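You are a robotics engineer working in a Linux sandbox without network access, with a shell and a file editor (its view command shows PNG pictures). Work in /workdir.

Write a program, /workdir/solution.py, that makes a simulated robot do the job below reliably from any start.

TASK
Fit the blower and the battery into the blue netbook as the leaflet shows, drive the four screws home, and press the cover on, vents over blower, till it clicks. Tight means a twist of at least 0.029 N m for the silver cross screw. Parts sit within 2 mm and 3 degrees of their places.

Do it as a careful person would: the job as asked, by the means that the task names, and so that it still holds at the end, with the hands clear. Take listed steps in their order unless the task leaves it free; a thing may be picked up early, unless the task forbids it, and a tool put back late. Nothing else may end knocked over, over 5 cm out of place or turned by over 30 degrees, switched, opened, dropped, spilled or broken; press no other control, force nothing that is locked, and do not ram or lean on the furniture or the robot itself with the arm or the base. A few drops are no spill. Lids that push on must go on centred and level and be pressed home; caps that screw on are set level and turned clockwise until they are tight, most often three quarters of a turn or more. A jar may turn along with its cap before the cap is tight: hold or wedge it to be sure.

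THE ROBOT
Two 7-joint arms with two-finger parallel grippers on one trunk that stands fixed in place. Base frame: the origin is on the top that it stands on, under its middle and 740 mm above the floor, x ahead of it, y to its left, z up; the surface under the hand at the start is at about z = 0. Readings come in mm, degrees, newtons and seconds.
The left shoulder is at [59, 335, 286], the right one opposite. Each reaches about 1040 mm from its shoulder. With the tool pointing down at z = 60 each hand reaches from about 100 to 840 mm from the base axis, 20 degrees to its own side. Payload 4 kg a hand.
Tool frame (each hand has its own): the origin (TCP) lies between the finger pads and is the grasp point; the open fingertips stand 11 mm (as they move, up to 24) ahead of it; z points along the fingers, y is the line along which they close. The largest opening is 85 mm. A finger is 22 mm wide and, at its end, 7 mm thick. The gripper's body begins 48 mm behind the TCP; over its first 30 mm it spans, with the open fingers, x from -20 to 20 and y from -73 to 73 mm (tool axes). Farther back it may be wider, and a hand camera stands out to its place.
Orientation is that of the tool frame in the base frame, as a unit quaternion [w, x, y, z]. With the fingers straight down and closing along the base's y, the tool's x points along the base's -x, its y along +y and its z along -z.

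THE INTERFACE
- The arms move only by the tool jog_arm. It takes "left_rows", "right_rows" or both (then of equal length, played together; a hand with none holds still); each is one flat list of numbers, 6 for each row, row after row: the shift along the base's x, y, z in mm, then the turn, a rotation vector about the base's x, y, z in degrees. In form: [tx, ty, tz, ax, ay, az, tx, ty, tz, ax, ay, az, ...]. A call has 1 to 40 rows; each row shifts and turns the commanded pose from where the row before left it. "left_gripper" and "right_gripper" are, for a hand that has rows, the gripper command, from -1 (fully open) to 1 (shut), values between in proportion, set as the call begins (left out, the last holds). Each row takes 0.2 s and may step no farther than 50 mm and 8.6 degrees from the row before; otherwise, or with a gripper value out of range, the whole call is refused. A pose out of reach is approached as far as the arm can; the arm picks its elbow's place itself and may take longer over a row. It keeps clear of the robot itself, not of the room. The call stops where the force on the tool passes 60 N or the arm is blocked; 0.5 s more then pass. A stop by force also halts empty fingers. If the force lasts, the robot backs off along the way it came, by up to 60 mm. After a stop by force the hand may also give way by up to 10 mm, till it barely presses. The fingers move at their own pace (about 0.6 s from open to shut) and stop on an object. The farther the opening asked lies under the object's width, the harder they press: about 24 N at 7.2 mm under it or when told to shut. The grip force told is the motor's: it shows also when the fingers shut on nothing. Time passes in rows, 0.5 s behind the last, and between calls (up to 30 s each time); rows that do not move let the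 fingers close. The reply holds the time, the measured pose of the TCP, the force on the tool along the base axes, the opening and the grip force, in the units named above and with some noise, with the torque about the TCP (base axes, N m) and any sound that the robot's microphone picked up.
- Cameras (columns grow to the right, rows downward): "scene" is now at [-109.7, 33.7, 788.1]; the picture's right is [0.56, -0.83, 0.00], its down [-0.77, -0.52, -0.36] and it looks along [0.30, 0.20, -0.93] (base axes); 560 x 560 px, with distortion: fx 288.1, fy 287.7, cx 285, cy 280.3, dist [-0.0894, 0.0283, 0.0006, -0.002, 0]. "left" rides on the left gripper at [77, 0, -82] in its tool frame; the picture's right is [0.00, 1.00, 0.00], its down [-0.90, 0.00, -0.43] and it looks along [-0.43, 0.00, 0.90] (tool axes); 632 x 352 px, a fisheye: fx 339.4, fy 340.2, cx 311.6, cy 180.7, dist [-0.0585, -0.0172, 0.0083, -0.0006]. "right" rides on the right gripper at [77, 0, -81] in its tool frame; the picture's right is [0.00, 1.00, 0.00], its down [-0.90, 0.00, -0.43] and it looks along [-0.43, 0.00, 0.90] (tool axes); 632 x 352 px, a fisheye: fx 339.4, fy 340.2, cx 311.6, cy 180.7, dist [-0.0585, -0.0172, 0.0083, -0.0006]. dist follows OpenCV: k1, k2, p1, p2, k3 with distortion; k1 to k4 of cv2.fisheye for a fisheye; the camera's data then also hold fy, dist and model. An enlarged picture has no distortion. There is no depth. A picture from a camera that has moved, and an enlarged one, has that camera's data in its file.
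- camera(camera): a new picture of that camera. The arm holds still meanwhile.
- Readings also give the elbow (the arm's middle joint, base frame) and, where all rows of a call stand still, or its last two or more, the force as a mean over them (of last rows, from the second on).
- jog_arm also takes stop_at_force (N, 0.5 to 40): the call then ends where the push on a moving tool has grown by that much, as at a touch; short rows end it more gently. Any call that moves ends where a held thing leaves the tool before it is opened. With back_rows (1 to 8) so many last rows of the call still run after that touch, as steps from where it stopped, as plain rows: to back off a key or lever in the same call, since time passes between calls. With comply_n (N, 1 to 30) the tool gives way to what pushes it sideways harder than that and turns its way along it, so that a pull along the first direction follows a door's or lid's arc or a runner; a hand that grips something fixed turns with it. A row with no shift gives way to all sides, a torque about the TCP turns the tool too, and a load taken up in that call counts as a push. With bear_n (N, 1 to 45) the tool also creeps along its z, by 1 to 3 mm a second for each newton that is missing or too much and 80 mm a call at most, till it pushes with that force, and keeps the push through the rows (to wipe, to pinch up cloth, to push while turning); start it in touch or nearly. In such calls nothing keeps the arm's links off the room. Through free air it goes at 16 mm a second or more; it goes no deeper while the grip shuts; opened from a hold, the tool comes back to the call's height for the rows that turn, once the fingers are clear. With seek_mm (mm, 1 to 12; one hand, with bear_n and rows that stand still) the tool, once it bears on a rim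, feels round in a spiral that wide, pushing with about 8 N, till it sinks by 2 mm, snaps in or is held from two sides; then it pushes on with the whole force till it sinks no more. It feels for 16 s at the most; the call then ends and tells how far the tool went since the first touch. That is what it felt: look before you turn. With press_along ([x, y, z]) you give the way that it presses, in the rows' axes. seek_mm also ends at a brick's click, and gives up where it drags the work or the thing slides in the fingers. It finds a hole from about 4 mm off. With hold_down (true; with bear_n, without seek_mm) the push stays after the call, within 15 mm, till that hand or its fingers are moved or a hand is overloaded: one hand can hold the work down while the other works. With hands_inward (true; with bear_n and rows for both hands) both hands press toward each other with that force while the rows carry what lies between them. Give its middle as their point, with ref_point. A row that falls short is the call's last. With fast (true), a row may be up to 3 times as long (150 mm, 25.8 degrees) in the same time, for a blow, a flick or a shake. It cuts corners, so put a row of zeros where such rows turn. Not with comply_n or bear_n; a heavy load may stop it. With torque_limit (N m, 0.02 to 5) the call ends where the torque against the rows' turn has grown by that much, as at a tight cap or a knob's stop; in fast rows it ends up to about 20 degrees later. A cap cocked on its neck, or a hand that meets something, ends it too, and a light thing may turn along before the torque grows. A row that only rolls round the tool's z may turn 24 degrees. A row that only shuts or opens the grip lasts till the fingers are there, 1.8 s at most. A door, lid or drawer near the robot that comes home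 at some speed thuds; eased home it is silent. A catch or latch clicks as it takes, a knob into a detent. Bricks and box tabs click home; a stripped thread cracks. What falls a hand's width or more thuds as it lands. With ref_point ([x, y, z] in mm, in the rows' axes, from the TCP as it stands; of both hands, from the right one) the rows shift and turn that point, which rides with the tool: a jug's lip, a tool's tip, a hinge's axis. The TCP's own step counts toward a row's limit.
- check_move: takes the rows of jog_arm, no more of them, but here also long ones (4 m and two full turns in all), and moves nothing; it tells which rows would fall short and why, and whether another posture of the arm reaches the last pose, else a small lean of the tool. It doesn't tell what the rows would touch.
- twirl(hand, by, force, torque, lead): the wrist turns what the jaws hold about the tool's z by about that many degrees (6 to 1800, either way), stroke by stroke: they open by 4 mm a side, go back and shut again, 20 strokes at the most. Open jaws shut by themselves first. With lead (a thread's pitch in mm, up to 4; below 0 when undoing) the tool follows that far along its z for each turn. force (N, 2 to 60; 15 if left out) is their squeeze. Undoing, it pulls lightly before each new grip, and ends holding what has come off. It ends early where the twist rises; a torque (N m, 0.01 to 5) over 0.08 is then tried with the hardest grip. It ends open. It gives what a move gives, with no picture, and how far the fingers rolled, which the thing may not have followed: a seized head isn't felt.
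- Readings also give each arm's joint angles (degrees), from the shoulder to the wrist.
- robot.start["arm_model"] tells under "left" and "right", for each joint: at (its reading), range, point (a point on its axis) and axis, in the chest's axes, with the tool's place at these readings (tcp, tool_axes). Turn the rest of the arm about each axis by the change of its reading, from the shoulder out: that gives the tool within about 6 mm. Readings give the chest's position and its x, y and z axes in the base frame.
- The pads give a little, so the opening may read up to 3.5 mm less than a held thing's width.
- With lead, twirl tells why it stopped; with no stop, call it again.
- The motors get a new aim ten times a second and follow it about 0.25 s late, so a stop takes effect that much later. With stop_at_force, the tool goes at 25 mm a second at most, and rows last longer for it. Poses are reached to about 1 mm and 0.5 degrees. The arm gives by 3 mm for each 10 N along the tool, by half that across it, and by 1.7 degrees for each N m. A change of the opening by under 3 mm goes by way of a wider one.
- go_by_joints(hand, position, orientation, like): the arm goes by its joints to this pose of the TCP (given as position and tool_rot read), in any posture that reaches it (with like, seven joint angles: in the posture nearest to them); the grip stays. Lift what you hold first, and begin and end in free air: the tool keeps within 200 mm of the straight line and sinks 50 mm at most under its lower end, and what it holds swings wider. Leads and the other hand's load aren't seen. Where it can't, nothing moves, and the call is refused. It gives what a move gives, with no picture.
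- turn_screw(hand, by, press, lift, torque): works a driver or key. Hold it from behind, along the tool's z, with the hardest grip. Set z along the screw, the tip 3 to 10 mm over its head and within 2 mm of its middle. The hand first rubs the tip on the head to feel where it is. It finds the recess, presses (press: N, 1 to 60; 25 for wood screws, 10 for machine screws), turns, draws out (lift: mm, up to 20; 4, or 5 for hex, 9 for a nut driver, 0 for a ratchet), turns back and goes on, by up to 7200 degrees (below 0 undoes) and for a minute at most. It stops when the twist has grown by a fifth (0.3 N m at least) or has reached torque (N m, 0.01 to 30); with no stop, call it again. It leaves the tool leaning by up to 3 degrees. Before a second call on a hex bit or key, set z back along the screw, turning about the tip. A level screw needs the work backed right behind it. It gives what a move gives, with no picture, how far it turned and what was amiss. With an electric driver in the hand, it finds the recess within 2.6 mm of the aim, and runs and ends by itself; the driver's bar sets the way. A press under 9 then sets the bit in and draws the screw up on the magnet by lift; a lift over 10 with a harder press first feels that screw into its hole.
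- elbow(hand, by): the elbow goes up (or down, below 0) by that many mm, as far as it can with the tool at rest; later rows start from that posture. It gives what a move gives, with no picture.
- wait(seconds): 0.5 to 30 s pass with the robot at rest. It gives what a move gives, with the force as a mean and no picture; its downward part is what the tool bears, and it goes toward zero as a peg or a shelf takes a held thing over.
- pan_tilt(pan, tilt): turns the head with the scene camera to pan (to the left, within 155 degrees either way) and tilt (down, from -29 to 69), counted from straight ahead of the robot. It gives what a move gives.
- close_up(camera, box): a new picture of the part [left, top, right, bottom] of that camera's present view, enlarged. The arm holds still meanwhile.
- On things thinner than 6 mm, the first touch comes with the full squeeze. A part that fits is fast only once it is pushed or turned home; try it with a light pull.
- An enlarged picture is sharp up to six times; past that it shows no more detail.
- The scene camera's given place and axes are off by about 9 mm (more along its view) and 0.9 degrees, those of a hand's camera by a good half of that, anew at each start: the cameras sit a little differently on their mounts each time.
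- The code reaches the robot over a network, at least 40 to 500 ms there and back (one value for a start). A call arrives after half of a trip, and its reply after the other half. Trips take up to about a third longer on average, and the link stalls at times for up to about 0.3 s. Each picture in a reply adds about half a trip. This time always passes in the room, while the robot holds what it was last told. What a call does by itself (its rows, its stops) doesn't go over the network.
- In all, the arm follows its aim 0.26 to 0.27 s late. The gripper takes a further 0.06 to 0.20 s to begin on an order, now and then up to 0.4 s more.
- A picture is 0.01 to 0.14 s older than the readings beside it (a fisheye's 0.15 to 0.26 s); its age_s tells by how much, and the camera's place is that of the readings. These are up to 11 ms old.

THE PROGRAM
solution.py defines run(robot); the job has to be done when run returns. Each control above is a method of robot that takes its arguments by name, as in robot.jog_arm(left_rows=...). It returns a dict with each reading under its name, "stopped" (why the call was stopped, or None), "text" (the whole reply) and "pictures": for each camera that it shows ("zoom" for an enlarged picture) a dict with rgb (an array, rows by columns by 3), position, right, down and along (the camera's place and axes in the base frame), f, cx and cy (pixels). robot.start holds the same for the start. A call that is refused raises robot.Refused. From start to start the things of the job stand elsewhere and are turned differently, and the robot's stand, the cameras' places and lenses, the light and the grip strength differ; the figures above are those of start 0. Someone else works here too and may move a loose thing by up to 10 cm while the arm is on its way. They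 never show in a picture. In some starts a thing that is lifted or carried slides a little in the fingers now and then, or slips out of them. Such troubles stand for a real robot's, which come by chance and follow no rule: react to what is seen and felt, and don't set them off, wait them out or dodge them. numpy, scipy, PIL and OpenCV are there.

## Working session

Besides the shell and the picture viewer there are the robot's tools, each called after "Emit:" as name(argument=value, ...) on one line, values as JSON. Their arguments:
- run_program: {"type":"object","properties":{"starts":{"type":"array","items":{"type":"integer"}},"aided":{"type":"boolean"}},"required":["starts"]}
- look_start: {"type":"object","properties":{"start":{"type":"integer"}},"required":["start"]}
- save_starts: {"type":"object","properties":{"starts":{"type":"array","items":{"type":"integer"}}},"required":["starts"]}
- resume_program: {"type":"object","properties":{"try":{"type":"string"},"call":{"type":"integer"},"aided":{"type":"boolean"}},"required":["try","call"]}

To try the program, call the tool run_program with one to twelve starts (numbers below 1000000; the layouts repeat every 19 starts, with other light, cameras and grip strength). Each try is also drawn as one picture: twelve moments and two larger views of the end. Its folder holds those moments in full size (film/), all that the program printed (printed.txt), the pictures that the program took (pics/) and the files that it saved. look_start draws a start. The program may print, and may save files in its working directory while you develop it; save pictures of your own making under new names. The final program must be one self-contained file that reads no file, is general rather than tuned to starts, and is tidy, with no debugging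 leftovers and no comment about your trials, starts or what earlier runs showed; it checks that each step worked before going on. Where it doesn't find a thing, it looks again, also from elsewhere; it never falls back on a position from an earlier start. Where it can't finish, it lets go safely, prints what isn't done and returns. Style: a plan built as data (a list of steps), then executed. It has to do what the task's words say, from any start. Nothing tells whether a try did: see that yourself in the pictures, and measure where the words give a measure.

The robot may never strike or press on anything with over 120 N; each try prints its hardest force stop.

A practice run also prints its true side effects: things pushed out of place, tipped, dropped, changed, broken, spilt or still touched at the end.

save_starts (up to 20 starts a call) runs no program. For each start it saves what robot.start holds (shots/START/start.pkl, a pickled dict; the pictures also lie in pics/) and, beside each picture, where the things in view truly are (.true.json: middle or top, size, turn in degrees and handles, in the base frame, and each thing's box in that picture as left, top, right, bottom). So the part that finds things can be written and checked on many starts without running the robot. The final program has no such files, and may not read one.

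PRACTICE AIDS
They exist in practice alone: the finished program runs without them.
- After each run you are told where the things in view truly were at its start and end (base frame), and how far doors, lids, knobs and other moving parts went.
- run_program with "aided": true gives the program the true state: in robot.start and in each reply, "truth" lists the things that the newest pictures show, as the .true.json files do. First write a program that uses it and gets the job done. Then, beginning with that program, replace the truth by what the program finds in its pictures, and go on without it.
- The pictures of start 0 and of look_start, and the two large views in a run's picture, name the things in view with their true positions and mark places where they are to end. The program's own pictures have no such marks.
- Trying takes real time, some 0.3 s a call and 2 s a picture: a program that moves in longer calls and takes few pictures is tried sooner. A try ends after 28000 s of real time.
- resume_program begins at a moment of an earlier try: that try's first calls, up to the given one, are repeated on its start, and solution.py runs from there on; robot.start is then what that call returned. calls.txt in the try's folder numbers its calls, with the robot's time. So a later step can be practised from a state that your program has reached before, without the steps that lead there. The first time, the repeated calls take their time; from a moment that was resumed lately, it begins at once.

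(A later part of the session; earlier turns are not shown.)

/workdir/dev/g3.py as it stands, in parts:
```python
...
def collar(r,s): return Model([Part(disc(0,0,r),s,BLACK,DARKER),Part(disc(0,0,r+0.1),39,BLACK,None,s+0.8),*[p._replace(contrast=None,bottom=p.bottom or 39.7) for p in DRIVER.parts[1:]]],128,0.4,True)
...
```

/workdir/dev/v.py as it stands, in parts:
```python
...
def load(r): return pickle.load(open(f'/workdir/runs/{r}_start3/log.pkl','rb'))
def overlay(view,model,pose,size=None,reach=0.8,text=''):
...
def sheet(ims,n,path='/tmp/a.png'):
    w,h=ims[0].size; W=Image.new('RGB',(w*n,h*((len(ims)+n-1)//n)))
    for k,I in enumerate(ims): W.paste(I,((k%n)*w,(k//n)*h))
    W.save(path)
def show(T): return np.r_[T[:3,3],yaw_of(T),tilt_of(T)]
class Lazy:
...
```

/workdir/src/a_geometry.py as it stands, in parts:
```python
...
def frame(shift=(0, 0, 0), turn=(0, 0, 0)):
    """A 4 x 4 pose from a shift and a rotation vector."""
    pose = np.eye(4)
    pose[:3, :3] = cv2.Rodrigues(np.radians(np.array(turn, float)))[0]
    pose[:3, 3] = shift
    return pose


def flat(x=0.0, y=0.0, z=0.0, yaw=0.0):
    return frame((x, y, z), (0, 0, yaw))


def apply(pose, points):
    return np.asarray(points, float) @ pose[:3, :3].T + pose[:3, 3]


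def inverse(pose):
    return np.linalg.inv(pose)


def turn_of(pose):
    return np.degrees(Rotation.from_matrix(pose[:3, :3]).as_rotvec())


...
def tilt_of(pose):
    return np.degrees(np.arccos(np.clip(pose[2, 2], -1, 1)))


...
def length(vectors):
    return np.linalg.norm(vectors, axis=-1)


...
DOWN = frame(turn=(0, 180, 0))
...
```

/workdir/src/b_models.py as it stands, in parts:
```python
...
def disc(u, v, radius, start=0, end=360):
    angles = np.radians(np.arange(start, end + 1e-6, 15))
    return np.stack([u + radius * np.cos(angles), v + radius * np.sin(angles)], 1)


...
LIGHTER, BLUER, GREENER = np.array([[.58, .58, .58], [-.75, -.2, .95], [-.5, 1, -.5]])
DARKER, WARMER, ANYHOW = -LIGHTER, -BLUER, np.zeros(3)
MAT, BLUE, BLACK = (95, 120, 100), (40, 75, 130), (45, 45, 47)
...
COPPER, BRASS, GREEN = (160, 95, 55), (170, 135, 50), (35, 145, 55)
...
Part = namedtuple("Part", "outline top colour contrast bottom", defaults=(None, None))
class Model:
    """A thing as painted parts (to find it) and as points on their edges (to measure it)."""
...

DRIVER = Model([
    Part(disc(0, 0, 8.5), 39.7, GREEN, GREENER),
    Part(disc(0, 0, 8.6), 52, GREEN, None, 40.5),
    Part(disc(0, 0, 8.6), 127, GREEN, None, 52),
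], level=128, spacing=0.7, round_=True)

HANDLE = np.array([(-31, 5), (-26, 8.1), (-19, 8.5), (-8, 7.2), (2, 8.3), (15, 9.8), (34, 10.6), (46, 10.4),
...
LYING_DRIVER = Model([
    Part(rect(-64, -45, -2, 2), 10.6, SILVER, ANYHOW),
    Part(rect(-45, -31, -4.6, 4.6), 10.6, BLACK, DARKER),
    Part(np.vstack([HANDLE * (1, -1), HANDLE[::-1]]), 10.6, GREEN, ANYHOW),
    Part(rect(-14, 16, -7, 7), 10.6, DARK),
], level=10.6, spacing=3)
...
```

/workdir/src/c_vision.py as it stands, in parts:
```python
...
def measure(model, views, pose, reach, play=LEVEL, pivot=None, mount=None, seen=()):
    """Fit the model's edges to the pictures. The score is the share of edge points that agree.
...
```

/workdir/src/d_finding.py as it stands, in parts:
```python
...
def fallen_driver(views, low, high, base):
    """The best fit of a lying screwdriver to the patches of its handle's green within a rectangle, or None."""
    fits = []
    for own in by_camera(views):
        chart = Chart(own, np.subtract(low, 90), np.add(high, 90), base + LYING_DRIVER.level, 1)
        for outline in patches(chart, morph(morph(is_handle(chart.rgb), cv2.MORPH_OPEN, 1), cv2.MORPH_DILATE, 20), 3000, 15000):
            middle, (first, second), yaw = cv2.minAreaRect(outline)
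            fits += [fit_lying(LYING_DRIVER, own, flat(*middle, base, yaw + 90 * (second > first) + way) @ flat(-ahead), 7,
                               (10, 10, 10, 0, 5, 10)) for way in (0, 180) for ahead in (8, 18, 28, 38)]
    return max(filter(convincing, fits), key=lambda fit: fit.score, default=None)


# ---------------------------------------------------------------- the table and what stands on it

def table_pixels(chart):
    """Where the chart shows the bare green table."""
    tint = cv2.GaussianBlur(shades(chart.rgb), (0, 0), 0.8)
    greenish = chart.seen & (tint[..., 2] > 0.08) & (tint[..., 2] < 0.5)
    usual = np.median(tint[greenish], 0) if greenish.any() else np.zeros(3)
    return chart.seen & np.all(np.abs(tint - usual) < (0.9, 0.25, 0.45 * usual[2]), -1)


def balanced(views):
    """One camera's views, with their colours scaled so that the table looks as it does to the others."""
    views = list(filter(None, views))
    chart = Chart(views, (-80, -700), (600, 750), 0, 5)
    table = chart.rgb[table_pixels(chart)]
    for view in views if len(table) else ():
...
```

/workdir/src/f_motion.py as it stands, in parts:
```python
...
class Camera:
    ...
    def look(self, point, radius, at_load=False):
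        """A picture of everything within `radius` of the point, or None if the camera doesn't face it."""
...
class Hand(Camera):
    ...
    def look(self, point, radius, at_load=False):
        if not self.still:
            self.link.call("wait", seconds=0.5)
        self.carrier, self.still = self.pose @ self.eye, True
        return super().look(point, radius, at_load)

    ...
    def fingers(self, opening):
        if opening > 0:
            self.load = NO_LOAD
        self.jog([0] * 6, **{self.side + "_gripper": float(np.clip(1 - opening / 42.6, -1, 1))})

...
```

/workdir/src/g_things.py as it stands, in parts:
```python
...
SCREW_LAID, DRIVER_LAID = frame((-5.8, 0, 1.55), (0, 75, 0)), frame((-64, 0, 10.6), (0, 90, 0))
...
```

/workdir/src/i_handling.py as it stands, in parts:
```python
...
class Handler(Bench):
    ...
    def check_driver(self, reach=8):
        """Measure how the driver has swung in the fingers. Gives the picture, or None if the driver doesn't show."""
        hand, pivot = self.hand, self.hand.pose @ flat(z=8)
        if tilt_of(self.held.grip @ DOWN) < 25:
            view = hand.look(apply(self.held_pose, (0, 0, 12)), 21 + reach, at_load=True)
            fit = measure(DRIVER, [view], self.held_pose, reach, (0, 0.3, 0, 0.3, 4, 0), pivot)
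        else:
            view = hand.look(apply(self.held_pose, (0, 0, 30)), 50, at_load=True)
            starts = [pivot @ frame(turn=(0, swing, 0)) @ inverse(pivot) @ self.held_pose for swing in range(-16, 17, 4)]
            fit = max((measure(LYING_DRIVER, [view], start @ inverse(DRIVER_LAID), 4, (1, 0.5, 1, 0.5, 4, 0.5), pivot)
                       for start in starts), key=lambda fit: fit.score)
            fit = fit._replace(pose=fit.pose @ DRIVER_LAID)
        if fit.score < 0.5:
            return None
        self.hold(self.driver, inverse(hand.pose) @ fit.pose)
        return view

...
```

```bash
cd /workdir/runs; for r in 045_*; do echo $r; grep -h -B2 -A4 "seek_mm" $r/trace.txt | grep -E "seek_mm|feel" | cut -c1-210 | head -24; done 2>/dev/null | head -120
```

```text
045_start101
[407 p82 t832]   feel [334.5, -52.9, 6.0, 0.0, 0.0] 42 -> 12.41
[408 p82 t849]   jog {'bear_n': 5, 'seek_mm': 4, 'press_along': [0, 0, -1]} [329.7, -55.3, 14.6, -90.3, 0.3] j3,7 [2.0, -150.0] open 21.0 [-0.5, -1.6, 3.3] [-0.26, -0.06, 0.01] 
[412 p82 t855]   feel [334.5, -52.9, 6.0, 0.0, 0.0] 11.50 -> 8.70
[536 p100 t1111]   feel [329.8, -54.5, 6.0, 0.0, 0.0] 42 -> 12.78
[537 p100 t1117]   jog {'bear_n': 5, 'seek_mm': 4, 'press_along': [0, 0, -1]} [331.6, -51.9, 5.6, 0.0, 0.3] j3,7 [-4.0, 112.0] open 21.2 [-0.2, 0.1, -0.3] [-0.01, -0.01, -0.03] stopped in row 5 (left hand): it 
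[542 p100 t1124]   feel [329.8, -54.5, 6.0, 0.0, 0.0] 2.88 -> -0.23
[851 p145 t1792]   feel [330.2, -52.5, 6.0, 0.0, 0.0] 42 -> 32.82
[852 p145 t1799]   jog {'bear_n': 5, 'seek_mm': 4, 'press_along': [0, 0, -1]} [331.3, -50.4, 18.0, -0.2, 0.5] j3,7 [-3.0, 14.0] open 21.6 [0.5, -0.2, 0.6] [0.01, 0.02, 0.02] stopped in row 5 (right hand): it sa
[854 p145 t1804]   feel [330.2, -52.5, 6.0, 0.0, 0.0] 15.43 -> 9.73
[983 p170 t2058]   feel [332.8, -48.3, 6.0, 0.0, 0.0] 42 -> 32.49
[984 p170 t2061]   jog {'bear_n': 5, 'seek_mm': 4, 'press_along': [0, 0, -1]} [333.3, -46.6, 32.4, -0.2, 0.5] j3,7 [-2.0, 36.0] open 20.9 [-0.4, 0.9, 0.8] [-0.02, 0.03, -0.01] stopped in row 5 (right hand): it 
[987 p170 t2066]   feel [332.8, -48.3, 6.0, 0.0, 0.0] 29.69 -> 26.47
[990 p170 t2070]   feel [334.0, -48.3, 6.0, 0.0, 0.0] 28.47 -> 26.67
[993 p170 t2074]   feel [333.4, -47.3, 6.0, 0.0, 0.0] 28.67 -> 26.48
[2458 p874 t4736]   feel [335.7, -38.7, 6.0, 0.0, 0.0] 42 -> 12.68
[2459 p874 t4744]   jog {'bear_n': 5, 'seek_mm': 4, 'press_along': [0, 0, -1]} [335.7, -43.4, 11.9, -0.6, 0.8] j3,7 [-1.0, 17.0] open 21.2 [0.0, 0.6, 1.2] [0.04, 0.04, -0.02] stopped in row 5 (right hand): it s
[2462 p874 t4749]   feel [335.7, -38.7, 6.0, 0.0, 0.0] 9.32 -> 8.06
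[2754 p919 t5416]   feel [338.1, -44.2, 6.0, 0.0, 0.0] 42 -> 13.19
[2755 p919 t5421]   jog {'bear_n': 5, 'seek_mm': 4, 'press_along': [0, 0, -1]} [338.7, -43.0, 6.2, -0.0, 0.3] j3,7 [-1.0, 43.0] open 21.4 [-0.7, 0.2, 0.7] [0.06, 0.02, 0.01] stopped in row 5 (right hand): it sa
[2760 p919 t5429]   feel [338.1, -44.2, 6.0, 0.0, 0.0] 3.29 -> 0.19
045_start102
045_start103
[999 p183 t1998]   feel [485.9, -4.8, 6.0, 0.0, 0.0] 42 -> 14.31
[1000 p183 t2004]   jog {'bear_n': 5, 'seek_mm': 4, 'press_along': [0, 0, -1]} [485.5, -0.7, 7.5, -0.2, 0.5] j3,7 [0.0, -90.0] open 21.1 [-0.1, -0.3, 0.7] [0.05, 0.04, 0.0] stopped in row 5 (left hand): it sank
[1004 p183 t2009]   feel [485.9, -4.8, 6.0, 0.0, 0.0] 4.41 -> 4.03
[1390 p241 t2853]   feel [484.7, -2.6, 6.0, 0.0, 0.0] 42 -> 13.23
[1391 p241 t2870]   jog {'bear_n': 5, 'seek_mm': 4, 'press_along': [0, 0, -1]} [483.4, -4.4, 15.3, -0.1, 0.2] j3,7 [-0.0, -88.0] open 20.8 [0.5, -1.5, 4.5] [0.01, -0.23, -0.01] 
[1393 p241 t2874]   feel [484.7, -2.6, 6.0, 0.0, 0.0] 12.03 -> 9.63
045_start104
[633 p128 t1244]   feel [383.0, -333.5, 6.0, 0.0, 0.0] 42 -> 14.50
[634 p128 t1250]   jog {'bear_n': 5, 'seek_mm': 4, 'press_along': [0, 0, -1]} [383.3, -336.2, 7.3, 0.2, 0.8] j3,7 [2.0, -81.0] open 21.4 [-1.1, -0.5, 0.8] [-0.01, 0.01, -0.01] stopped in row 5 (right hand): it 
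[639 p128 t1257]   feel [383.0, -333.5, 6.0, 0.0, 0.0] 5.00 -> 1.61
045_start107
[572 p88 t976]   feel [378.5, -147.6, 6.0, 0.0, 0.0] 42 -> 12.99
[573 p88 t982]   jog {'bear_n': 5, 'seek_mm': 4, 'press_along': [0, 0, -1]} [379.7, -147.9, 6.2, 0.0, 1.0] j3,7 [0.0, -2.0] open 21.3 [-0.7, -0.2, 0.3] [0.03, -0.01, 0.0] stopped in row 5 (right hand): it sank 
[578 p88 t988]   feel [378.5, -147.6, 6.0, 0.0, 0.0] 2.59 -> 0.39
045_start109
[724 p127 t1300]   feel [311.1, -105.1, 6.0, 0.0, 0.0] 42 -> 11.59
[725 p127 t1305]   jog {'bear_n': 5, 'seek_mm': 4, 'press_along': [0, 0, -1]} [310.4, -106.6, 4.6, 0.0, 0.2] j3,7 [-3.0, 40.0] open 21.2 [-0.6, 0.1, -0.5] [-0.02, 0.03, 0.03] stopped in row 5 (right hand): it s
[727 p127 t1308]   feel [311.1, -105.1, 6.0, 0.0, 0.0] 1.79 -> -1.11
045_start110
[709 p120 t1454]   feel [379.6, 130.3, 6.0, 0.0, 0.0] 42 -> 12.96
[710 p120 t1460]   jog {'bear_n': 5, 'seek_mm': 4, 'press_along': [0, 0, -1]} [382.3, 131.9, 6.0, 0.1, 0.4] j3,7 [-6.0, 159.0] open 21.3 [-0.6, 0.1, 1.1] [-0.01, -0.01, 0.02] stopped in row 5 (left hand): it sa
[713 p120 t1464]   feel [379.6, 130.3, 6.0, 0.0, 0.0] 2.86 -> -0.08
[752 p126 t1535]   feel [382.5, 131.7, 6.0, 0.0, 0.0] 42 -> 12.70
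[753 p126 t1540]   jog {'bear_n': 5, 'seek_mm': 4, 'press_along': [0, 0, -1]} [381.9, 134.4, 5.9, -0.3, 0.5] j3,7 [-2.0, 23.0] open 21.2 [-1.0, -0.5, 1.0] [0.03, -0.01, 0.02] stopped in row 5 (right hand): it s
[756 p126 t1545]   feel [382.5, 131.7, 6.0, 0.0, 0.0] 2.92 -> -0.08
[796 p133 t1626]   feel [381.7, 133.2, 6.0, 0.0, 0.0] 42 -> 13.00
[797 p133 t1632]   jog {'bear_n': 5, 'seek_mm': 4, 'press_along': [0, 0, -1]} [383.5, 135.8, 6.0, 0.1, 0.2] j3,7 [-4.0, 115.0] open 21.1 [0.0, -0.6, -0.3] [0.03, -0.06, -0.02] stopped in row 5 (right hand): it 
[799 p133 t1636]   feel [381.7, 133.2, 6.0, 0.0, 0.0] 2.71 -> -0.10
[879 p147 t1792]   feel [382.7, 135.3, 6.0, 0.0, 0.0] 42 -> 13.00
[880 p147 t1798]   jog {'bear_n': 5, 'seek_mm': 4, 'press_along': [0, 0, -1]} [382.7, 133.7, 6.1, 0.1, 0.6] j3,7 [-4.0, 115.0] open 21.2 [0.0, 1.1, 1.5] [0.02, -0.03, 0.03] stopped in row 5 (right hand): it san
[883 p147 t1802]   feel [382.7, 135.3, 6.0, 0.0, 0.0] 2.60 -> 0.31
[1004 p168 t2043]   feel [381.2, 132.0, 6.0, 0.0, 0.0] 42 -> 12.90
[1005 p168 t2049]   jog {'bear_n': 5, 'seek_mm': 4, 'press_along': [0, 0, -1]} [381.9, 133.5, 6.1, -0.2, 0.4] j3,7 [-2.0, 27.0] open 21.4 [0.3, 0.2, 0.4] [-0.02, -0.01, 0.01] stopped in row 5 (right hand): it s
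[1008 p168 t2054]   feel [381.2, 132.0, 6.0, 0.0, 0.0] 2.80 -> 0.09
[1047 p175 t2123]   feel [381.6, 132.2, 6.0, 0.0, 0.0] 42 -> 13.31
[1048 p175 t2129]   jog {'bear_n': 5, 'seek_mm': 4, 'press_along': [0, 0, -1]} [380.0, 134.6, 6.3, -0.0, 0.4] j3,7 [-2.0, 33.0] open 21.6 [0.4, 0.6, 0.8] [0.05, 0.0, -0.02] stopped in row 5 (right hand): it san
[1051 p175 t2133]   feel [381.6, 132.2, 6.0, 0.0, 0.0] 3.01 -> 2.62
045_start111
[573 p103 t1270]   feel [352.9, 35.4, 6.0, 0.0, 0.0] 42 -> 12.94
[574 p103 t1276]   jog {'bear_n': 5, 'seek_mm': 4, 'press_along': [0, 0, -1]} [355.2, 34.6, 6.0, -0.3, 0.2] j3,7 [2.0, -106.0] open 21.1 [-0.4, 0.9, 0.9] [-0.01, 0.03, 0.0] stopped in row 5 (left hand): it sank
[576 p103 t1280]   feel [352.9, 35.4, 6.0, 0.0, 0.0] 3.04 -> 0.03
[840 p142 t1922]   feel [354.2, 34.9, 6.0, 0.0, 0.0] 42 -> 12.46
[841 p142 t1928]   jog {'bear_n': 5, 'seek_mm': 4, 'press_along': [0, 0, -1]} [352.8, 35.2, 5.5, -0.1, 1.0] j3,7 [-2.0, 8.0] open 21.0 [0.4, -0.4, 1.6] [-0.03, -0.02, 0.04] stopped in row 5 (right hand): it san
[844 p142 t1934]   feel [354.2, 34.9, 6.0, 0.0, 0.0] 2.57 -> -0.33
045_start115
[542 p126 t1049]   feel [356.3, -46.3, 6.0, 0.0, 0.0] 42 -> 12.70
[543 p126 t1054]   jog {'bear_n': 5, 'seek_mm': 4, 'press_along': [0, 0, -1]} [355.6, -48.5, 5.7, -0.0, 0.7] j3,7 [1.0, -43.0] open 21.0 [0.5, 0.5, -0.4] [0.03, 0.0, 0.01] stopped in row 5 (right hand): it sank
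[546 p126 t1058]   feel [356.3, -46.3, 6.0, 0.0, 0.0] 3.10 -> -0.19
[1057 p204 t2165]   feel [355.6, -47.6, 6.0, 0.0, 0.0] 42 -> 12.90
[1058 p204 t2170]   jog {'bear_n': 5, 'seek_mm': 4, 'press_along': [0, 0, -1]} [355.7, -48.8, 5.9, 0.3, 0.7] j3,7 [0.0, -41.0] open 21.4 [0.3, 0.3, 0.0] [0.03, 0.01, 0.01] stopped in row 5 (right hand): it sank
[1061 p204 t2175]   feel [355.6, -47.6, 6.0, 0.0, 0.0] 3.20 -> 0.21
045_start116
045_start118
045_start119
[540 p102 t988]   feel [362.5, -185.6, 6.0, 0.0, 0.0] 42 -> 13.01
[541 p102 t994]   jog {'bear_n': 5, 'seek_mm': 4, 'press_along': [0, 0, -1]} [361.3, -182.4, 5.9, 0.0, 0.8] j3,7 [-2.0, 34.0] open 21.2 [-1.0, -0.3, -0.3] [0.03, -0.01, -0.02] stopped in row 5 (right hand): it 
[544 p102 t998]   feel [362.5, -185.6, 6.0, 0.0, 0.0] 2.60 -> 0.44
[873 p153 t1649]   feel [360.8, -184.3, 6.0, 0.0, 0.0] 42 -> 12.75
[874 p153 t1654]   jog {'bear_n': 5, 'seek_mm': 4, 'press_along': [0, 0, -1]} [360.4, -185.7, 5.8, -0.1, 0.4] j3,7 [-5.0, 62.0] open 21.2 [-0.4, -0.3, 0.8] [0.0, 0.03, 0.0] stopped in row 5 (right hand): it san
[878 p153 t1660]   feel [360.8, -184.3, 6.0, 0.0, 0.0] 2.94 -> -0.35
```

```bash
cd /workdir/runs; grep -nE "STEP|TROUBLE|TRUE|heard|feel|Head" 045_start115/trace.txt | sed -n 1,200p | cut -c1-200 | awk '/hole 2/{f=1} f' | head -70; echo; tail -32 045_start107/trace.txt | cut -c1-220
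```

```text
166:[267 p73 t543] STEP 17 stand a screw in hole 2 | screws [('ST', 371.2, -118.2, 0.0), ('ST', 292.0, -134.0, 0.0)] {0: 27.0}
171:[277 p75 t559]   screw_heads -> [Head([371.8, -118.6, 0.0] 0.73 0.25)]
174:[280 p75 t566]    TRUE silver cross screw [372.0, -118.0, 10.0] 37.0 1 
178:[290 p76 t584]   feel [269.4, 305.9, 18.2, 0.0, 0.0] 6 -> 0.10
181:[295 p77 t591]   feel [268.5, 309.5, 15.0, 0.0, 0.0] 5.20 -> -0.60
182:[295 p77 t592]    TRUE silver cross screw [270.0, 314.0, 21.0] -3.0 61 
184:[300 p78 t597]   screw_heads -> [Head([268.7, 309.9, 15.0] 0.56 0.16)]
185:[300 p78 t597] STEP 18 stand a screw in hole 3 | screws [('ST', 292.0, -134.0, 0.0)] {0: 27.0, 1: 27.0}
190:[308 p80 t609]   screw_heads -> [Head([292.1, -134.1, 0.0] 0.79 0.52)]
193:[311 p80 t616]    TRUE silver cross screw [292.0, -134.0, 10.0] -13.0 0 
197:[323 p81 t634]   feel [264.9, 190.2, 18.2, 0.0, 0.0] 6 -> 0.20
199:[326 p82 t637]   screw_heads -> [Head([265.5, 191.0, 20.3] 0.67 0.22)]
201:[329 p82 t642]   feel [268.6, 190.2, 15.0, 0.0, 0.0] 5.20 -> -0.70
203:[334 p83 t648]   screw_heads -> [Head([268.2, 189.5, 15.0] 0.81 0.90)]
204:[334 p83 t648] STEP 19 find the screws | screws [] {0: 27.0, 1: 27.0, 2: 27.0}
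205:[334 p83 t648] STEP 20 look for a missing screw | screws [] {0: 27.0, 1: 27.0, 2: 27.0}
209:[353 p95 t666] STEP 21 stand a screw in hole 4 | screws [('ST', 430.3, -66.9, 0.0)] {0: 27.0, 1: 27.0, 2: 27.0}
214:[362 p97 t682]   screw_heads -> [Head([430.5, -66.5, 0.0] 0.78 0.65)]
217:[365 p97 t689]    TRUE silver cross screw [431.0, -67.0, 10.0] 159.0 1 
221:[374 p98 t701]   feel [221.4, 142.3, 18.2, 0.0, 0.0] 6 -> 0.30
223:[377 p99 t704]   screw_heads -> [Head([221.3, 141.0, 20.3] 0.70 0.34)]
225:[379 p99 t709]   feel [225.1, 142.4, 15.0, 0.0, 0.0] 5.20 -> -0.60
227:[384 p100 t715]   screw_heads -> [Head([225.2, 142.6, 15.0] 0.87 0.90)]
228:[384 p100 t715] STEP 22 drive the screw in hole 1 home | screws [] {0: 27.0, 1: 27.0, 2: 27.0, 3: 27.0}
229:[387 p101 t724]   screw_heads -> [Head([226.0, 356.4, 15.0] 0.91 0.98)]
248:[411 p105 t769]   feel [280.6, 332.4, 10.0, 105.0, 0.0] 13.99 -> -0.21
254:[417 p107 t775]   screw_heads -> [Head([225.9, 356.9, 15.0] 0.86 0.51)]
258:[423 p108 t791]   screw_heads -> [Head([225.9, 356.7, 14.5] 0.88 0.38)]
262:[429 p109 t806]   screw_heads -> [Head([226.0, 356.4, 13.9] 0.87 0.35)]
266:[435 p110 t821]   screw_heads -> [Head([226.0, 356.4, 13.6] 0.87 0.37)]
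270:[441 p111 t837]   screw_heads -> [Head([225.8, 356.7, 13.2] 0.88 0.42)]
274:[447 p112 t852]   screw_heads -> [Head([226.1, 356.7, 13.0] 0.87 0.42)]
278:[453 p113 t868]   screw_heads -> [Head([226.1, 356.5, 12.4] 0.90 0.40)]
279:[454 p113 t876]    TRUE silver cross screw [226.0, 357.0, 18.0] 17.0 0 
283:[459 p114 t884]   screw_heads -> [Head([225.9, 356.8, 12.5] 0.89 0.40)]
287:[466 p115 t900]   screw_heads -> [Head([226.0, 356.7, 11.9] 0.88 0.42)]
291:[472 p116 t917]   screw_heads -> [Head([225.8, 356.8, 11.7] 0.89 0.43)]
295:[480 p117 t936]   screw_heads -> [Head([225.9, 356.7, 11.2] 0.88 0.37)]
299:[489 p118 t956]   screw_heads -> [Head([225.9, 356.9, 11.0] 0.89 0.41)]
303:[497 p119 t974]   screw_heads -> [Head([226.2, 356.6, 10.5] 0.89 0.40)]
307:[505 p120 t987]   screw_heads -> [Head([226.1, 357.2, 10.5] 0.81 0.70)]
309:[511 p120 t997] STEP 23 drive the screw in hole 2 home | screws [] {0: 22.4, 1: 27.0, 2: 27.0, 3: 27.0}
319:[524 p122 t1020]   feel [280.9, 296.6, 10.0, 105.0, 0.0] 12.20 -> 0.20
326:[530 p124 t1025] TROUBLE Trouble('the screw is not under the screwdriver') at aim_at_screw < drive_screw
327:[530 p124 t1025] STEP 24 raise the hand clear and empty it | screws [] {0: 22.4, 1: 27.0, 2: 27.0, 3: 27.0}
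331:[542 p126 t1049]   feel [356.3, -46.3, 6.0, 0.0, 0.0] 42 -> 12.70
334:[546 p126 t1058]   feel [356.3, -46.3, 6.0, 0.0, 0.0] 3.10 -> -0.19
337:[551 p127 t1066] STEP 25 drive the screw in hole 2 home | screws [] {0: 22.4, 1: 27.0, 2: 27.0, 3: 27.0}
338:[555 p128 t1074]   screw_heads -> [Head([268.6, 315.9, 15.0] 0.58 0.36)]
340:[561 p130 t1082]   screw_heads -> [Head([270.4, 310.6, 15.0] 0.50 0.17)]
341:[561 p130 t1082] TROUBLE Trouble("the screw doesn't stand in its hole") at check_hole < drive_screw
342:[561 p130 t1082] STEP 26 raise the hand clear and empty it | screws [] {0: 22.4, 2: 27.0, 3: 27.0}
344:[563 p130 t1085] STEP 27 look for a missing screw | screws [] {0: 22.4, 2: 27.0, 3: 27.0}
346:[566 p131 t1088] STEP 28 stand stray screws on the table | screws [('LI', 269.0, 313.3, 17.2)] {0: 22.4, 2: 27.0, 3: 27.0}
366:[598 p138 t1154]    TRUE silver cross screw [269.0, 314.0, 25.0] 0.0 63 
369:[606 p138 t1173]   feel [380.0, 440.0, 0.0, 94.1, 0.0] 8 -> 0.08
370:[606 p138 t1174]    TRUE silver cross screw [384.0, 439.0, 3.0] 97.0 75 
372:[608 p138 t1176] STEP 29 stand a screw in hole 2 | screws [('ST', 379.6, 439.7, 0.0)] {0: 22.4, 2: 27.0, 3: 27.0}
375:[611 p139 t1181] TROUBLE Trouble("the screw 8 doesn't rest as it seemed to") at pick < set_screw
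376:[611 p139 t1181] STEP 30 raise the hand clear and empty it | screws [('LI', 383.3, 438.7, 0.0)] {0: 22.4, 2: 27.0, 3: 27.0}
378:[613 p139 t1184] STEP 31 stand stray screws on the table | screws [('LI', 383.3, 438.7, 0.0)] {0: 22.4, 2: 27.0, 3: 27.0}
397:[629 p142 t1212]    TRUE silver cross screw [383.0, 439.0, 8.0] 98.0 78 
400:[634 p142 t1221]   feel [440.0, 480.0, 0.0, 36.5, 0.0] 8 -> -0.73
408:[648 p143 t1254]    TRUE silver cross screw [440.0, 479.0, 8.0] 132.0 76 
411:[655 p143 t1275]   feel [380.0, 440.0, 0.0, 5.3, 0.0] 8 -> -0.74
413:[657 p143 t1278] STEP 32 stand a screw in hole 2 | screws [('ST', 380.0, 439.7, 0.0)] {0: 22.4, 2: 27.0, 3: 27.0}
418:[667 p145 t1293]   screw_heads -> [Head([380.6, 440.6, 0.0] 0.79 0.57)]
421:[670 p145 t1299]    TRUE silver cross screw [380.0, 440.0, 11.0] -24.0 1 
425:[679 p146 t1313]   feel [270.9, 306.4, 18.2, 0.0, 0.0] 6 -> 0.31
428:[684 p147 t1318]   feel [269.0, 309.6, 15.0, 0.0, 0.0] 5.20 -> 3.20

[1166 p181 t2210]   measure DRIVER [p180] -> Fit([377.2, -147.2, 63.7, -0.1, 0.9] 0.91 0.54)
[1166 p181 t2210]   hold screwdriver [-6.9, 0.6, 106.5, 49.1, 176.1] -> None
[1168 p181 t2221]   feel [378.5, -146.6, 6.0, 0.0, 0.0] 42 -> 0.21
[1169 p181 t2222]   jog {'right_gripper': 0.2816901408450704} [378.7, -145.7, 112.8, 48.9, 176.2] j3,7 [-1.0, 21.0] open 30.4 [0.1, -0.2, 1.1] [0.01, 0.02, -0.01] 
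[1173 p182 t2232]   search FOOT [p181] -> Fit([379.1, -145.5, 0.0, -4.5, 0.0] 0.85 1.00)
[1173 p182 t2232] STEP 25 lay the cover on | screws [] {0: 22.3, 1: 22.7, 2: 22.3, 3: 22.6}
[1177 p183 t2241]   search BLOWER [p182] -> Fit([328.5, 286.1, 9.2, -89.6, 0.0] 0.97 0.92)
[1177 p183 t2241]   measure NETBOOK [p182] -> Fit([285.3, 200.5, 0.0, -89.7, 0.0] 0.95 0.15)
[1177 p183 t2241]   sits blower -> True
[1177 p183 t2241]   best_grasp cover -> Grasp(left [4.3, -66.1, 33.0, 180.0, 10.0] [-57.0, 33.0, 0.0, 122.0, -22.0, 28.0, -66.0] 18)
[1183 p184 t2256]   search COVER [p183] -> Fit([259.7, 550.7, 16.0, 142.0, 0.0] 0.99 1.00)
[1183 p184 t2256]   best_grasp cover -> Grasp(left [4.3, -66.1, 33.0, 0.0, 10.0] [-58.0, 33.0, 0.0, 121.0, -22.0, 28.0, 115.0] 25)
[1184 p184 t2258]   jog {'left_gripper': 0.43661971830985913} [278.0, 607.7, 260.6, -105.0, 169.9] j3,7 [1.0, 162.0] open 24.4 [0.2, 1.1, 0.3] [-0.02, -0.02, -0.02] 
[1187 p185 t2263]   fit_lying COVER [p183 p184] -> Fit([259.8, 550.9, 16.0, 142.0, 0.0] 0.99 1.00)
[1187 p185 t2263]   measure COVER [p184] -> Fit([259.8, 550.9, 16.0, 142.0, 0.0] 0.99 0.61)
[1190 p185 t2269]   lower_fingers None [297.1, 605.6, 49.0, -38.0, 170.0] -> True
[1191 p185 t2271]   jog {'left_gripper': 1.0} [296.8, 605.4, 48.9, -38.0, 169.9] j3,7 [-3.0, 112.0] open 10.0 [-0.3, 0.2, 0.4] [-0.01, 0.02, 0.02] 
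[1191 p185 t2271]   hold cover [-1.4, 65.8, 33.1, -180.0, 169.9] -> None
[1192 p185 t2272]   take cover -> True
[1199 p186 t2308]   measure COVER [p185] -> Fit([285.2, 200.4, 48.1, -89.8, 0.8] 0.99 0.55)
[1199 p186 t2308]   measure COVER [p185] -> Fit([285.2, 200.4, 48.1, -89.8, 0.8] 0.99 0.55)
[1199 p186 t2308]   hold cover [-1.8, 65.7, 33.4, -179.9, 169.8] -> None
[1201 p186 t2315]   feel [285.3, 200.5, 19.0, -89.7, 0.0] 12 -> 2.45
[1202 p186 t2316]   jog {'bear_n': 8, 'press_along': [0, 0, -1]} [285.1, 201.3, 20.2, -89.8, 0.1] j3,7 [5.0, -154.0] open 10.0 [-1.1, 0.9, 4.8] [-0.21, 0.01, -0.14] 
[1204 p186 t2320]   jog {'bear_n': 14, 'press_along': [0, 0, -1]} [285.0, 201.3, 20.2, -89.8, 0.1] j3,7 [7.0, -152.0] open 10.0 [0.1, 1.4, 13.3] [-0.09, 0.05, 0.04] 
[1206 p186 t2323]   jog {'bear_n': 22, 'press_along': [0, 0, -1]} [284.9, 201.3, 20.2, -89.8, 0.1] j3,7 [9.0, -149.0] open 10.0 [-0.7, 1.4, 19.1] [0.15, 0.1, 0.03] 
[1207 p186 t2324]    !! go_by_joints heard: snap
[1208 p186 t2325]   jog {'left_gripper': 0.5539906103286385} [218.7, 196.7, 52.5, 90.4, 169.8] j3,7 [10.0, -147.0] open 19.4 [-0.1, -0.1, -0.2] [0.01, -0.02, 0.01] 
[1212 p187 t2331]   search COVER [p186] -> Fit([284.6, 201.5, 19.9, -89.9, 0.0] 0.99 0.86)
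[1212 p187 t2331]   sits cover -> True
[1212 p187 t2331] STEP 26 take the hands away | screws [] {0: 22.3, 1: 22.7, 2: 22.3, 3: 22.6}
[1214 p187 t2338] END wall 2911 cpu 136 {'go_by_joints': (538, 734), 'pan_tilt': (1, 0), 'camera': (1, 1), 'close_up': (187, 222), 'wait': (166, 140), 'jog_arm': (321, 1596)}
```

```bash
cd /workdir/runs; for r in 04[0-5]_* 03*; do grep -HE "snap|pop" $r/trace.txt 2>/dev/null | head -2 | cut -c1-120; grep -E -B8 "sits cover -> True" $r/trace.txt 2>/dev/null | grep -E "bear_n|search COVER" | cut -c1-150; done | head -90; echo; grep -h -A3 "feel .* 15.0, 0.0, 0.0\] 5.20" 045*/trace.txt | grep Head | sed 's/.*\] //; s/).*//' | sort | tr '\n' ';'
```

```text
045_start101/trace.txt:[2795 p924 t5504]    !! jog_arm heard: snap
[2795 p924 t5504]   jog {'bear_n': 8, 'press_along': [0, 0, -1]} [246.5, 303.5, 19.1, -90.0, 0.3] j3,7 [2.0, -93.0] open 10.0 [-1.4, 0.0, 10.1] [-0.29
[2802 p925 t5515]   search COVER [p924] -> Fit([245.8, 302.9, 19.1, -90.0, 0.0] 0.99 0.99)
045_start103/trace.txt:[1422 p246 t2947]    !! jog_arm heard: snap
[1422 p246 t2947]   jog {'bear_n': 8, 'press_along': [0, 0, -1]} [285.9, 302.0, 18.8, -89.9, 0.2] j3,7 [-1.0, 82.0] open 10.3 [-1.1, 0.8, 5.8] [0.03, 
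[1428 p247 t2954]   search COVER [p246] -> Fit([286.1, 302.6, 18.8, -89.6, 0.0] 0.99 0.98)
045_start107/trace.txt:[1207 p186 t2324]    !! go_by_joints heard: snap
[1202 p186 t2316]   jog {'bear_n': 8, 'press_along': [0, 0, -1]} [285.1, 201.3, 20.2, -89.8, 0.1] j3,7 [5.0, -154.0] open 10.0 [-1.1, 0.9, 4.8] [-0.21
[1204 p186 t2320]   jog {'bear_n': 14, 'press_along': [0, 0, -1]} [285.0, 201.3, 20.2, -89.8, 0.1] j3,7 [7.0, -152.0] open 10.0 [0.1, 1.4, 13.3] [-0.0
[1206 p186 t2323]   jog {'bear_n': 22, 'press_along': [0, 0, -1]} [284.9, 201.3, 20.2, -89.8, 0.1] j3,7 [9.0, -149.0] open 10.0 [-0.7, 1.4, 19.1] [0.1
[1212 p187 t2331]   search COVER [p186] -> Fit([284.6, 201.5, 19.9, -89.9, 0.0] 0.99 0.86)
045_start111/trace.txt:[876 p147 t2018]    !! jog_arm heard: snap
[876 p147 t2018]   jog {'bear_n': 8, 'press_along': [0, 0, -1]} [246.5, 349.9, 19.3, -89.9, 0.3] j3,7 [2.0, -83.0] open 10.0 [-1.9, 2.7, 10.0] [-0.16,
[883 p148 t2030]   search COVER [p147] -> Fit([246.3, 349.5, 19.3, -89.8, 0.0] 0.99 0.98)
045_start115/trace.txt:[1094 p209 t2243]    !! jog_arm heard: snap
[1094 p209 t2243]   jog {'bear_n': 8, 'press_along': [0, 0, -1]} [286.1, 250.0, 17.8, -90.4, 0.1] j3,7 [-3.0, 72.0] open 10.0 [-1.2, 0.8, 6.6] [-0.05,
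[1100 p210 t2251]   search COVER [p209] -> Fit([285.5, 250.4, 17.9, -90.5, 0.0] 0.99 0.97)
045_start119/trace.txt:[914 p158 t1731]    !! jog_arm heard: snap
[914 p158 t1731]   jog {'bear_n': 8, 'press_along': [0, 0, -1]} [234.4, 151.1, 19.4, -90.1, 0.1] j3,7 [0.0, 56.0] open 10.2 [-0.9, 1.9, 8.1] [-0.25, 0
[920 p159 t1739]   search COVER [p158] -> Fit([234.5, 151.8, 19.4, -90.1, 0.0] 0.99 0.98)
034_start0/trace.txt:[854 p93 t2382]    !! jog_arm heard: snap
038_start104/trace.txt:[920 p162 t1728]    !! jog_arm heard: snap
038_start104/trace.txt:[922 p162 t1730]    !! jog_arm heard: pop
038_start105/trace.txt:[771 p146 t1389]    !! jog_arm heard: snap
038_start106/trace.txt:[892 p145 t1547]    !! jog_arm heard: snap

0.56 0.16;0.80 0.92;0.80 0.97;0.81 0.85;0.81 0.86;0.81 0.90;0.81 0.92;0.81 0.94;0.82 0.83;0.82 0.94;0.82 0.95;0.83 0.93;0.83 0.95;0.83 0.97;0.84 0.89;0.86 0.89;0.86 0.90;0.87 0.90;0.87 0.94;0.88 0.38;0.88 0.84;0.88 0.89;0.88 0.91;0.88 0.98;0.89 0.28;0.89 0.54;0.89 0.66;0.89 0.83;0.89 0.87;0.89 0.90;0.89 0.96;0.90 0.31;0.90 0.38;0.91 0.35;0.91 0.75;0.92 0.29;0.92 0.48;0.92 0.54;0.93 0.95;0.93 0.96;
```

```bash
cd /workdir; cp -r src /tmp/src_046pre; python3 - <<'E'
def sub(path,a,b,n=1):
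    s=open('src/'+path).read(); assert s.count(a)==n,(path,a,s.count(a)); open('src/'+path,'w').write(s.replace(a,b))

# B: collar
sub('b_models.py','''DRIVER = Model([
    Part(disc(0, 0, 8.5), 39.7, GREEN, GREENER),
    Part(disc(0, 0, 8.6), 52, GREEN, None, 40.5),
    Part(disc(0, 0, 8.6), 127, GREEN, None, 52),
], level=128, spacing=0.7, round_=True)
''','''# The upright screwdriver as the hand that holds it sees it: the lower end of its handle, and that of its collar.
HANDLE_END = 39.7
HANDLE_BODY = [Part(disc(0, 0, 8.6), 52, GREEN, None, 40.5), Part(disc(0, 0, 8.6), 127, GREEN, None, 52)]
DRIVER = Model([Part(disc(0, 0, 8.5), HANDLE_END, GREEN, GREENER), *HANDLE_BODY], level=128, spacing=0.7, round_=True)
COLLAR = Model([Part(disc(0, 0, 5.1), 22.3, BLACK, DARKER), Part(disc(0, 0, 5.2), 39, BLACK, None, 23.1), *HANDLE_BODY],
               level=128, spacing=0.4, round_=True)
''')
sub('a_geometry.py','''def turn_of(pose):''','''def swung(pose, pivot, angle):
    """The pose after a turn about the pivot's y axis."""
    return pivot @ frame(turn=(0, angle, 0)) @ inverse(pivot) @ pose


def turn_of(pose):''')
sub('i_handling.py','''        """Measure how the driver has swung in the fingers. Gives the picture, or None if the driver doesn't show."""
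        hand, pivot = self.hand, self.hand.pose @ flat(z=8)
        if tilt_of(self.held.grip @ DOWN) < 25:
            view = hand.look(apply(self.held_pose, (0, 0, 12)), 21 + reach, at_load=True)
            fit = measure(DRIVER, [view], self.held_pose, reach, (0, 0.3, 0, 0.3, 4, 0), pivot)
        else:
            view = hand.look(apply(self.held_pose, (0, 0, 30)), 50, at_load=True)
            starts = [pivot @ frame(turn=(0, swing, 0)) @ inverse(pivot) @ self.held_pose for swing in range(-16, 17, 4)]
            fit = max((measure(LYING_DRIVER, [view], start @ inverse(DRIVER_LAID), 4, (1, 0.5, 1, 0.5, 4, 0.5), pivot)
                       for start in starts), key=lambda fit: fit.score)
            fit = fit._replace(pose=fit.pose @ DRIVER_LAID)
''','''        """Measure how the driver sits in the fingers. Gives the picture, or None if the driver doesn't show."""
        hand, pivot = self.hand, self.hand.pose @ flat(z=8)
        if tilt_of(self.held.grip @ DOWN) < 25:
            view = hand.look(apply(self.held_pose, (0, 0, 12)), 21 + reach, at_load=True)
            fit = measure(DRIVER, [view], self.held_pose, reach, (0, 0.3, 0, 0.3, 4, 0), pivot)
            fit = fit._replace(pose=driver_by_its_collar(view, hand.pose, fit.pose))
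        else:
            view = hand.look(apply(self.held_pose, (0, 0, 30)), 50, at_load=True)
            fit = max((measure(LYING_DRIVER, [view], swung(self.held_pose, pivot, swing) @ inverse(DRIVER_LAID), 4,
                               (1, 0.5, 1, 0.5, 4, 0.5), pivot) for swing in range(-16, 17, 4)), key=lambda fit: fit.score)
            fit = fit._replace(pose=fit.pose @ DRIVER_LAID)
''')
sub('d_finding.py','''    return max(filter(convincing, fits), key=lambda fit: fit.score, default=None)


# ---------------------------------------------------------------- the table''','''    return max(filter(convincing, fits), key=lambda fit: fit.score, default=None)


def driver_by_its_collar(view, tool, pose):
    """The pose of a held screwdriver whose handle ends where `pose` has it.

    A collar that doesn't show has swung behind the handle.
    """
    grip = inverse(tool) @ pose
    pivot = tool @ frame(apply(grip, (0, 0, HANDLE_END)) + (8.5, 0, 0))
    straight = swung(pose, pivot, np.degrees(np.arctan2(grip[0, 2], -grip[2, 2])))
    fits = [measure(COLLAR, [view], swung(straight, pivot, swing), 1.5, (0, 0, 0, 0.5, 4, 0), pivot)
            for swing in (-8, 0, 8, 16)]
    best = max(fits, key=lambda fit: fit.score * fit.shown ** 0.5)
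    return best.pose if best.score > 0.5 else swung(straight, pivot, -14)


# ---------------------------------------------------------------- the table''')
E
cd dev; cat > g5.py <<'E'
from v import *
D=pickle.load(open('/tmp/drv.pkl','rb')); V=Lazy(D,None); R=[]; t0=time.time()
for k,d in enumerate(D):
    if tilt_of(d['held'][1]@DOWN)>25: continue
    v=V[k]; T=v.tool@v.held[1]; f=measure(DRIVER,[v],T,3 if 'aim' in v.tag else 8,(0,0.3,0,0.3,4,0),v.tool@flat(z=8))
    P=driver_by_its_collar(v,v.tool,f.pose); t=[t for t in v.truth if t['name'].endswith('screwdriver')][0]
    sc=measure(COLLAR,[v],P,0.8,np.zeros(6))
    e=tilt_of(P)-t['tilt']; c=apply(P,(0,0,64))-t['centre']; R.append((e,*c,sc.score))
    if abs(e)>1.5 or length(c[:2])>2 or sc.score<0.6 or t['tilt']>7: print(v.run,v.idx,v.tag[-22:],'tilt true',t['tilt'],'est %.1f'%tilt_of(P),'old %.1f'%tilt_of(f.pose),'swing %.1f'%turn_of(inverse(v.tool)@P@DOWN)[1],c,'%.2f %.2f %.2f'%(f.score,sc.score,sc.shown))
R=np.array(R); print(len(R),np.median(R,0),R.std(0),(time.time()-t0)/len(R))
E
python3 g5.py
```

```text
045_start101 65 ck_driver<gauge_driver tilt true 8 est 8.6 old 9.9 swing -0.6 [-0.21 -0.62 -0.16] 0.91 0.88 0.62
045_start101 87 ck_driver<gauge_driver tilt true 8 est 7.9 old 7.6 swing 0.2 [-0.35  0.61 -0.5 ] 0.91 0.90 0.62
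045_start101 88 ck_driver<gauge_driver tilt true 8 est 8.1 old 7.6 swing -0.4 [ 0.03  0.37 -0.87] 0.91 0.90 0.62
045_start101 89 ck_driver<aim_at_screw tilt true 9 est 8.5 old 8.0 swing -0.4 [-0.37 -0.22 -0.21] 0.91 0.77 0.62
045_start101 90 ck_driver<aim_at_screw tilt true 9 est 8.8 old 8.3 swing -0.4 [ 0.03 -0.4  -0.35] 0.91 0.73 0.62
045_start101 91 ck_driver<aim_at_screw tilt true 8 est 8.2 old 7.5 swing -0.8 [ 0.12 -0.24 -0.02] 0.91 0.73 0.61
045_start101 92 ck_driver<aim_at_screw tilt true 8 est 8.3 old 7.7 swing -0.7 [ 0.07 -0.05 -0.44] 0.91 0.76 0.61
045_start101 93 ck_driver<aim_at_screw tilt true 9 est 9.4 old 8.7 swing -0.7 [-0.42  0.71 -0.94] 0.91 0.76 0.61
045_start101 94 ck_driver<aim_at_screw tilt true 9 est 9.1 old 8.5 swing -0.6 [ 0.32  0.95 -0.01] 0.91 0.78 0.61
045_start101 95 ck_driver<aim_at_screw tilt true 9 est 8.5 old 8.0 swing -0.7 [ 0.15  0.29 -0.39] 0.91 0.80 0.61
045_start101 96 ck_driver<aim_at_screw tilt true 9 est 8.8 old 8.1 swing -0.6 [-0.54  0.13 -1.29] 0.91 0.80 0.61
045_start101 97 ck_driver<aim_at_screw tilt true 9 est 9.4 old 8.8 swing -0.7 [ 0.29  0.55 -0.74] 0.91 0.76 0.61
045_start101 138 ck_driver<aim_at_screw tilt true 8 est 7.5 old 1.6 swing -5.7 [0.34 0.35 0.75] 0.86 0.84 0.36
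045_start101 144 eck_driver<stow_driver tilt true 8 est 7.5 old 0.4 swing -5.8 [-0.73  0.24  1.07] 0.86 0.81 0.36
045_start101 163 ck_driver<gauge_driver tilt true 9 est 8.4 old 2.8 swing -8.4 [ 1.14 -2.71 -8.34] 0.78 0.82 0.31
045_start101 164 ck_driver<gauge_driver tilt true 10 est 9.1 old 5.3 swing -8.3 [ 0.12 -0.63  0.22] 0.82 0.86 0.31
045_start101 165 ck_driver<aim_at_screw tilt true 13 est 12.7 old 2.0 swing -8.6 [0.08 0.04 0.64] 0.84 0.79 0.31
045_start101 166 ck_driver<gauge_driver tilt true 13 est 13.4 old 2.0 swing -8.8 [-0.46 -0.54  0.28] 0.82 0.79 0.32
045_start101 167 ck_driver<gauge_driver tilt true 14 est 14.1 old 3.1 swing -8.8 [0.8  0.6  3.72] 0.87 0.79 0.32
045_start101 169 eck_driver<stow_driver tilt true 16 est 16.1 old 0.3 swing -8.4 [0.08 1.86 3.48] 0.87 0.83 0.34
045_start103 158 ck_driver<aim_at_screw tilt true 2 est 2.7 old 1.0 swing 0.3 [0.3  2.09 2.63] 0.91 0.91 0.56
045_start103 178 ck_driver<aim_at_screw tilt true 2 est 2.6 old 1.3 swing 0.5 [1.49 1.65 3.28] 0.87 0.83 0.55
045_start119 148 ck_driver<aim_at_screw tilt true 1 est 24.3 old 0.5 swing 12.2 [ 1.77 -8.02 -5.57] 0.89 0.66 0.68
654 [0.06 0.11 0.2  0.16 0.89] [1.   0.42 0.59 0.81 0.04] 0.1626210934525236
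```

```bash
cd /workdir/dev; cat > g6.py <<'E'
from v import *
D=pickle.load(open('/tmp/drv.pkl','rb')); V=Lazy(D,None)
k=[i for i,d in enumerate(D) if d['run']=='045_start119' and d['idx']==148][0]
v=V[k]; T=v.tool@v.held[1]; f=measure(DRIVER,[v],T,3,(0,0.3,0,0.3,4,0),v.tool@flat(z=8)); pose=f.pose; tool=v.tool
grip = inverse(tool) @ pose
pivot = tool @ frame(apply(grip, (0, 0, HANDLE_END)) + (8.5, 0, 0))
straight = swung(pose, pivot, np.degrees(np.arctan2(grip[0, 2], -grip[2, 2])))
print(turn_of(grip@DOWN),turn_of(inverse(tool)@straight@DOWN)); ims=[]
for s in (-8,0,8,16):
    g=measure(COLLAR, [v], swung(straight, pivot, s), 1.5, (0, 0, 0, 0.5, 4, 0), pivot); print(s,g.score,g.shown,(inverse(tool)@g.pose)[:3,2]); ims.append(overlay(v,COLLAR,g.pose,700))
sheet(ims[1::2],2)
E
python3 g6.py
```

```text
[   4.75   -3.87 -103.85] [  -0.08   -0.1  -103.93]
-8 0.7804878048780488 0.4805194805194805 [ 0.08 -0.01 -1.  ]
0 0.7804878048780488 0.4805194805194805 [ 0.08 -0.   -1.  ]
8 0.46296296296296297 0.6493506493506493 [-0.08  0.   -1.  ]
16 0.6607142857142857 0.6753246753246753 [-0.32 -0.02 -0.95]
```

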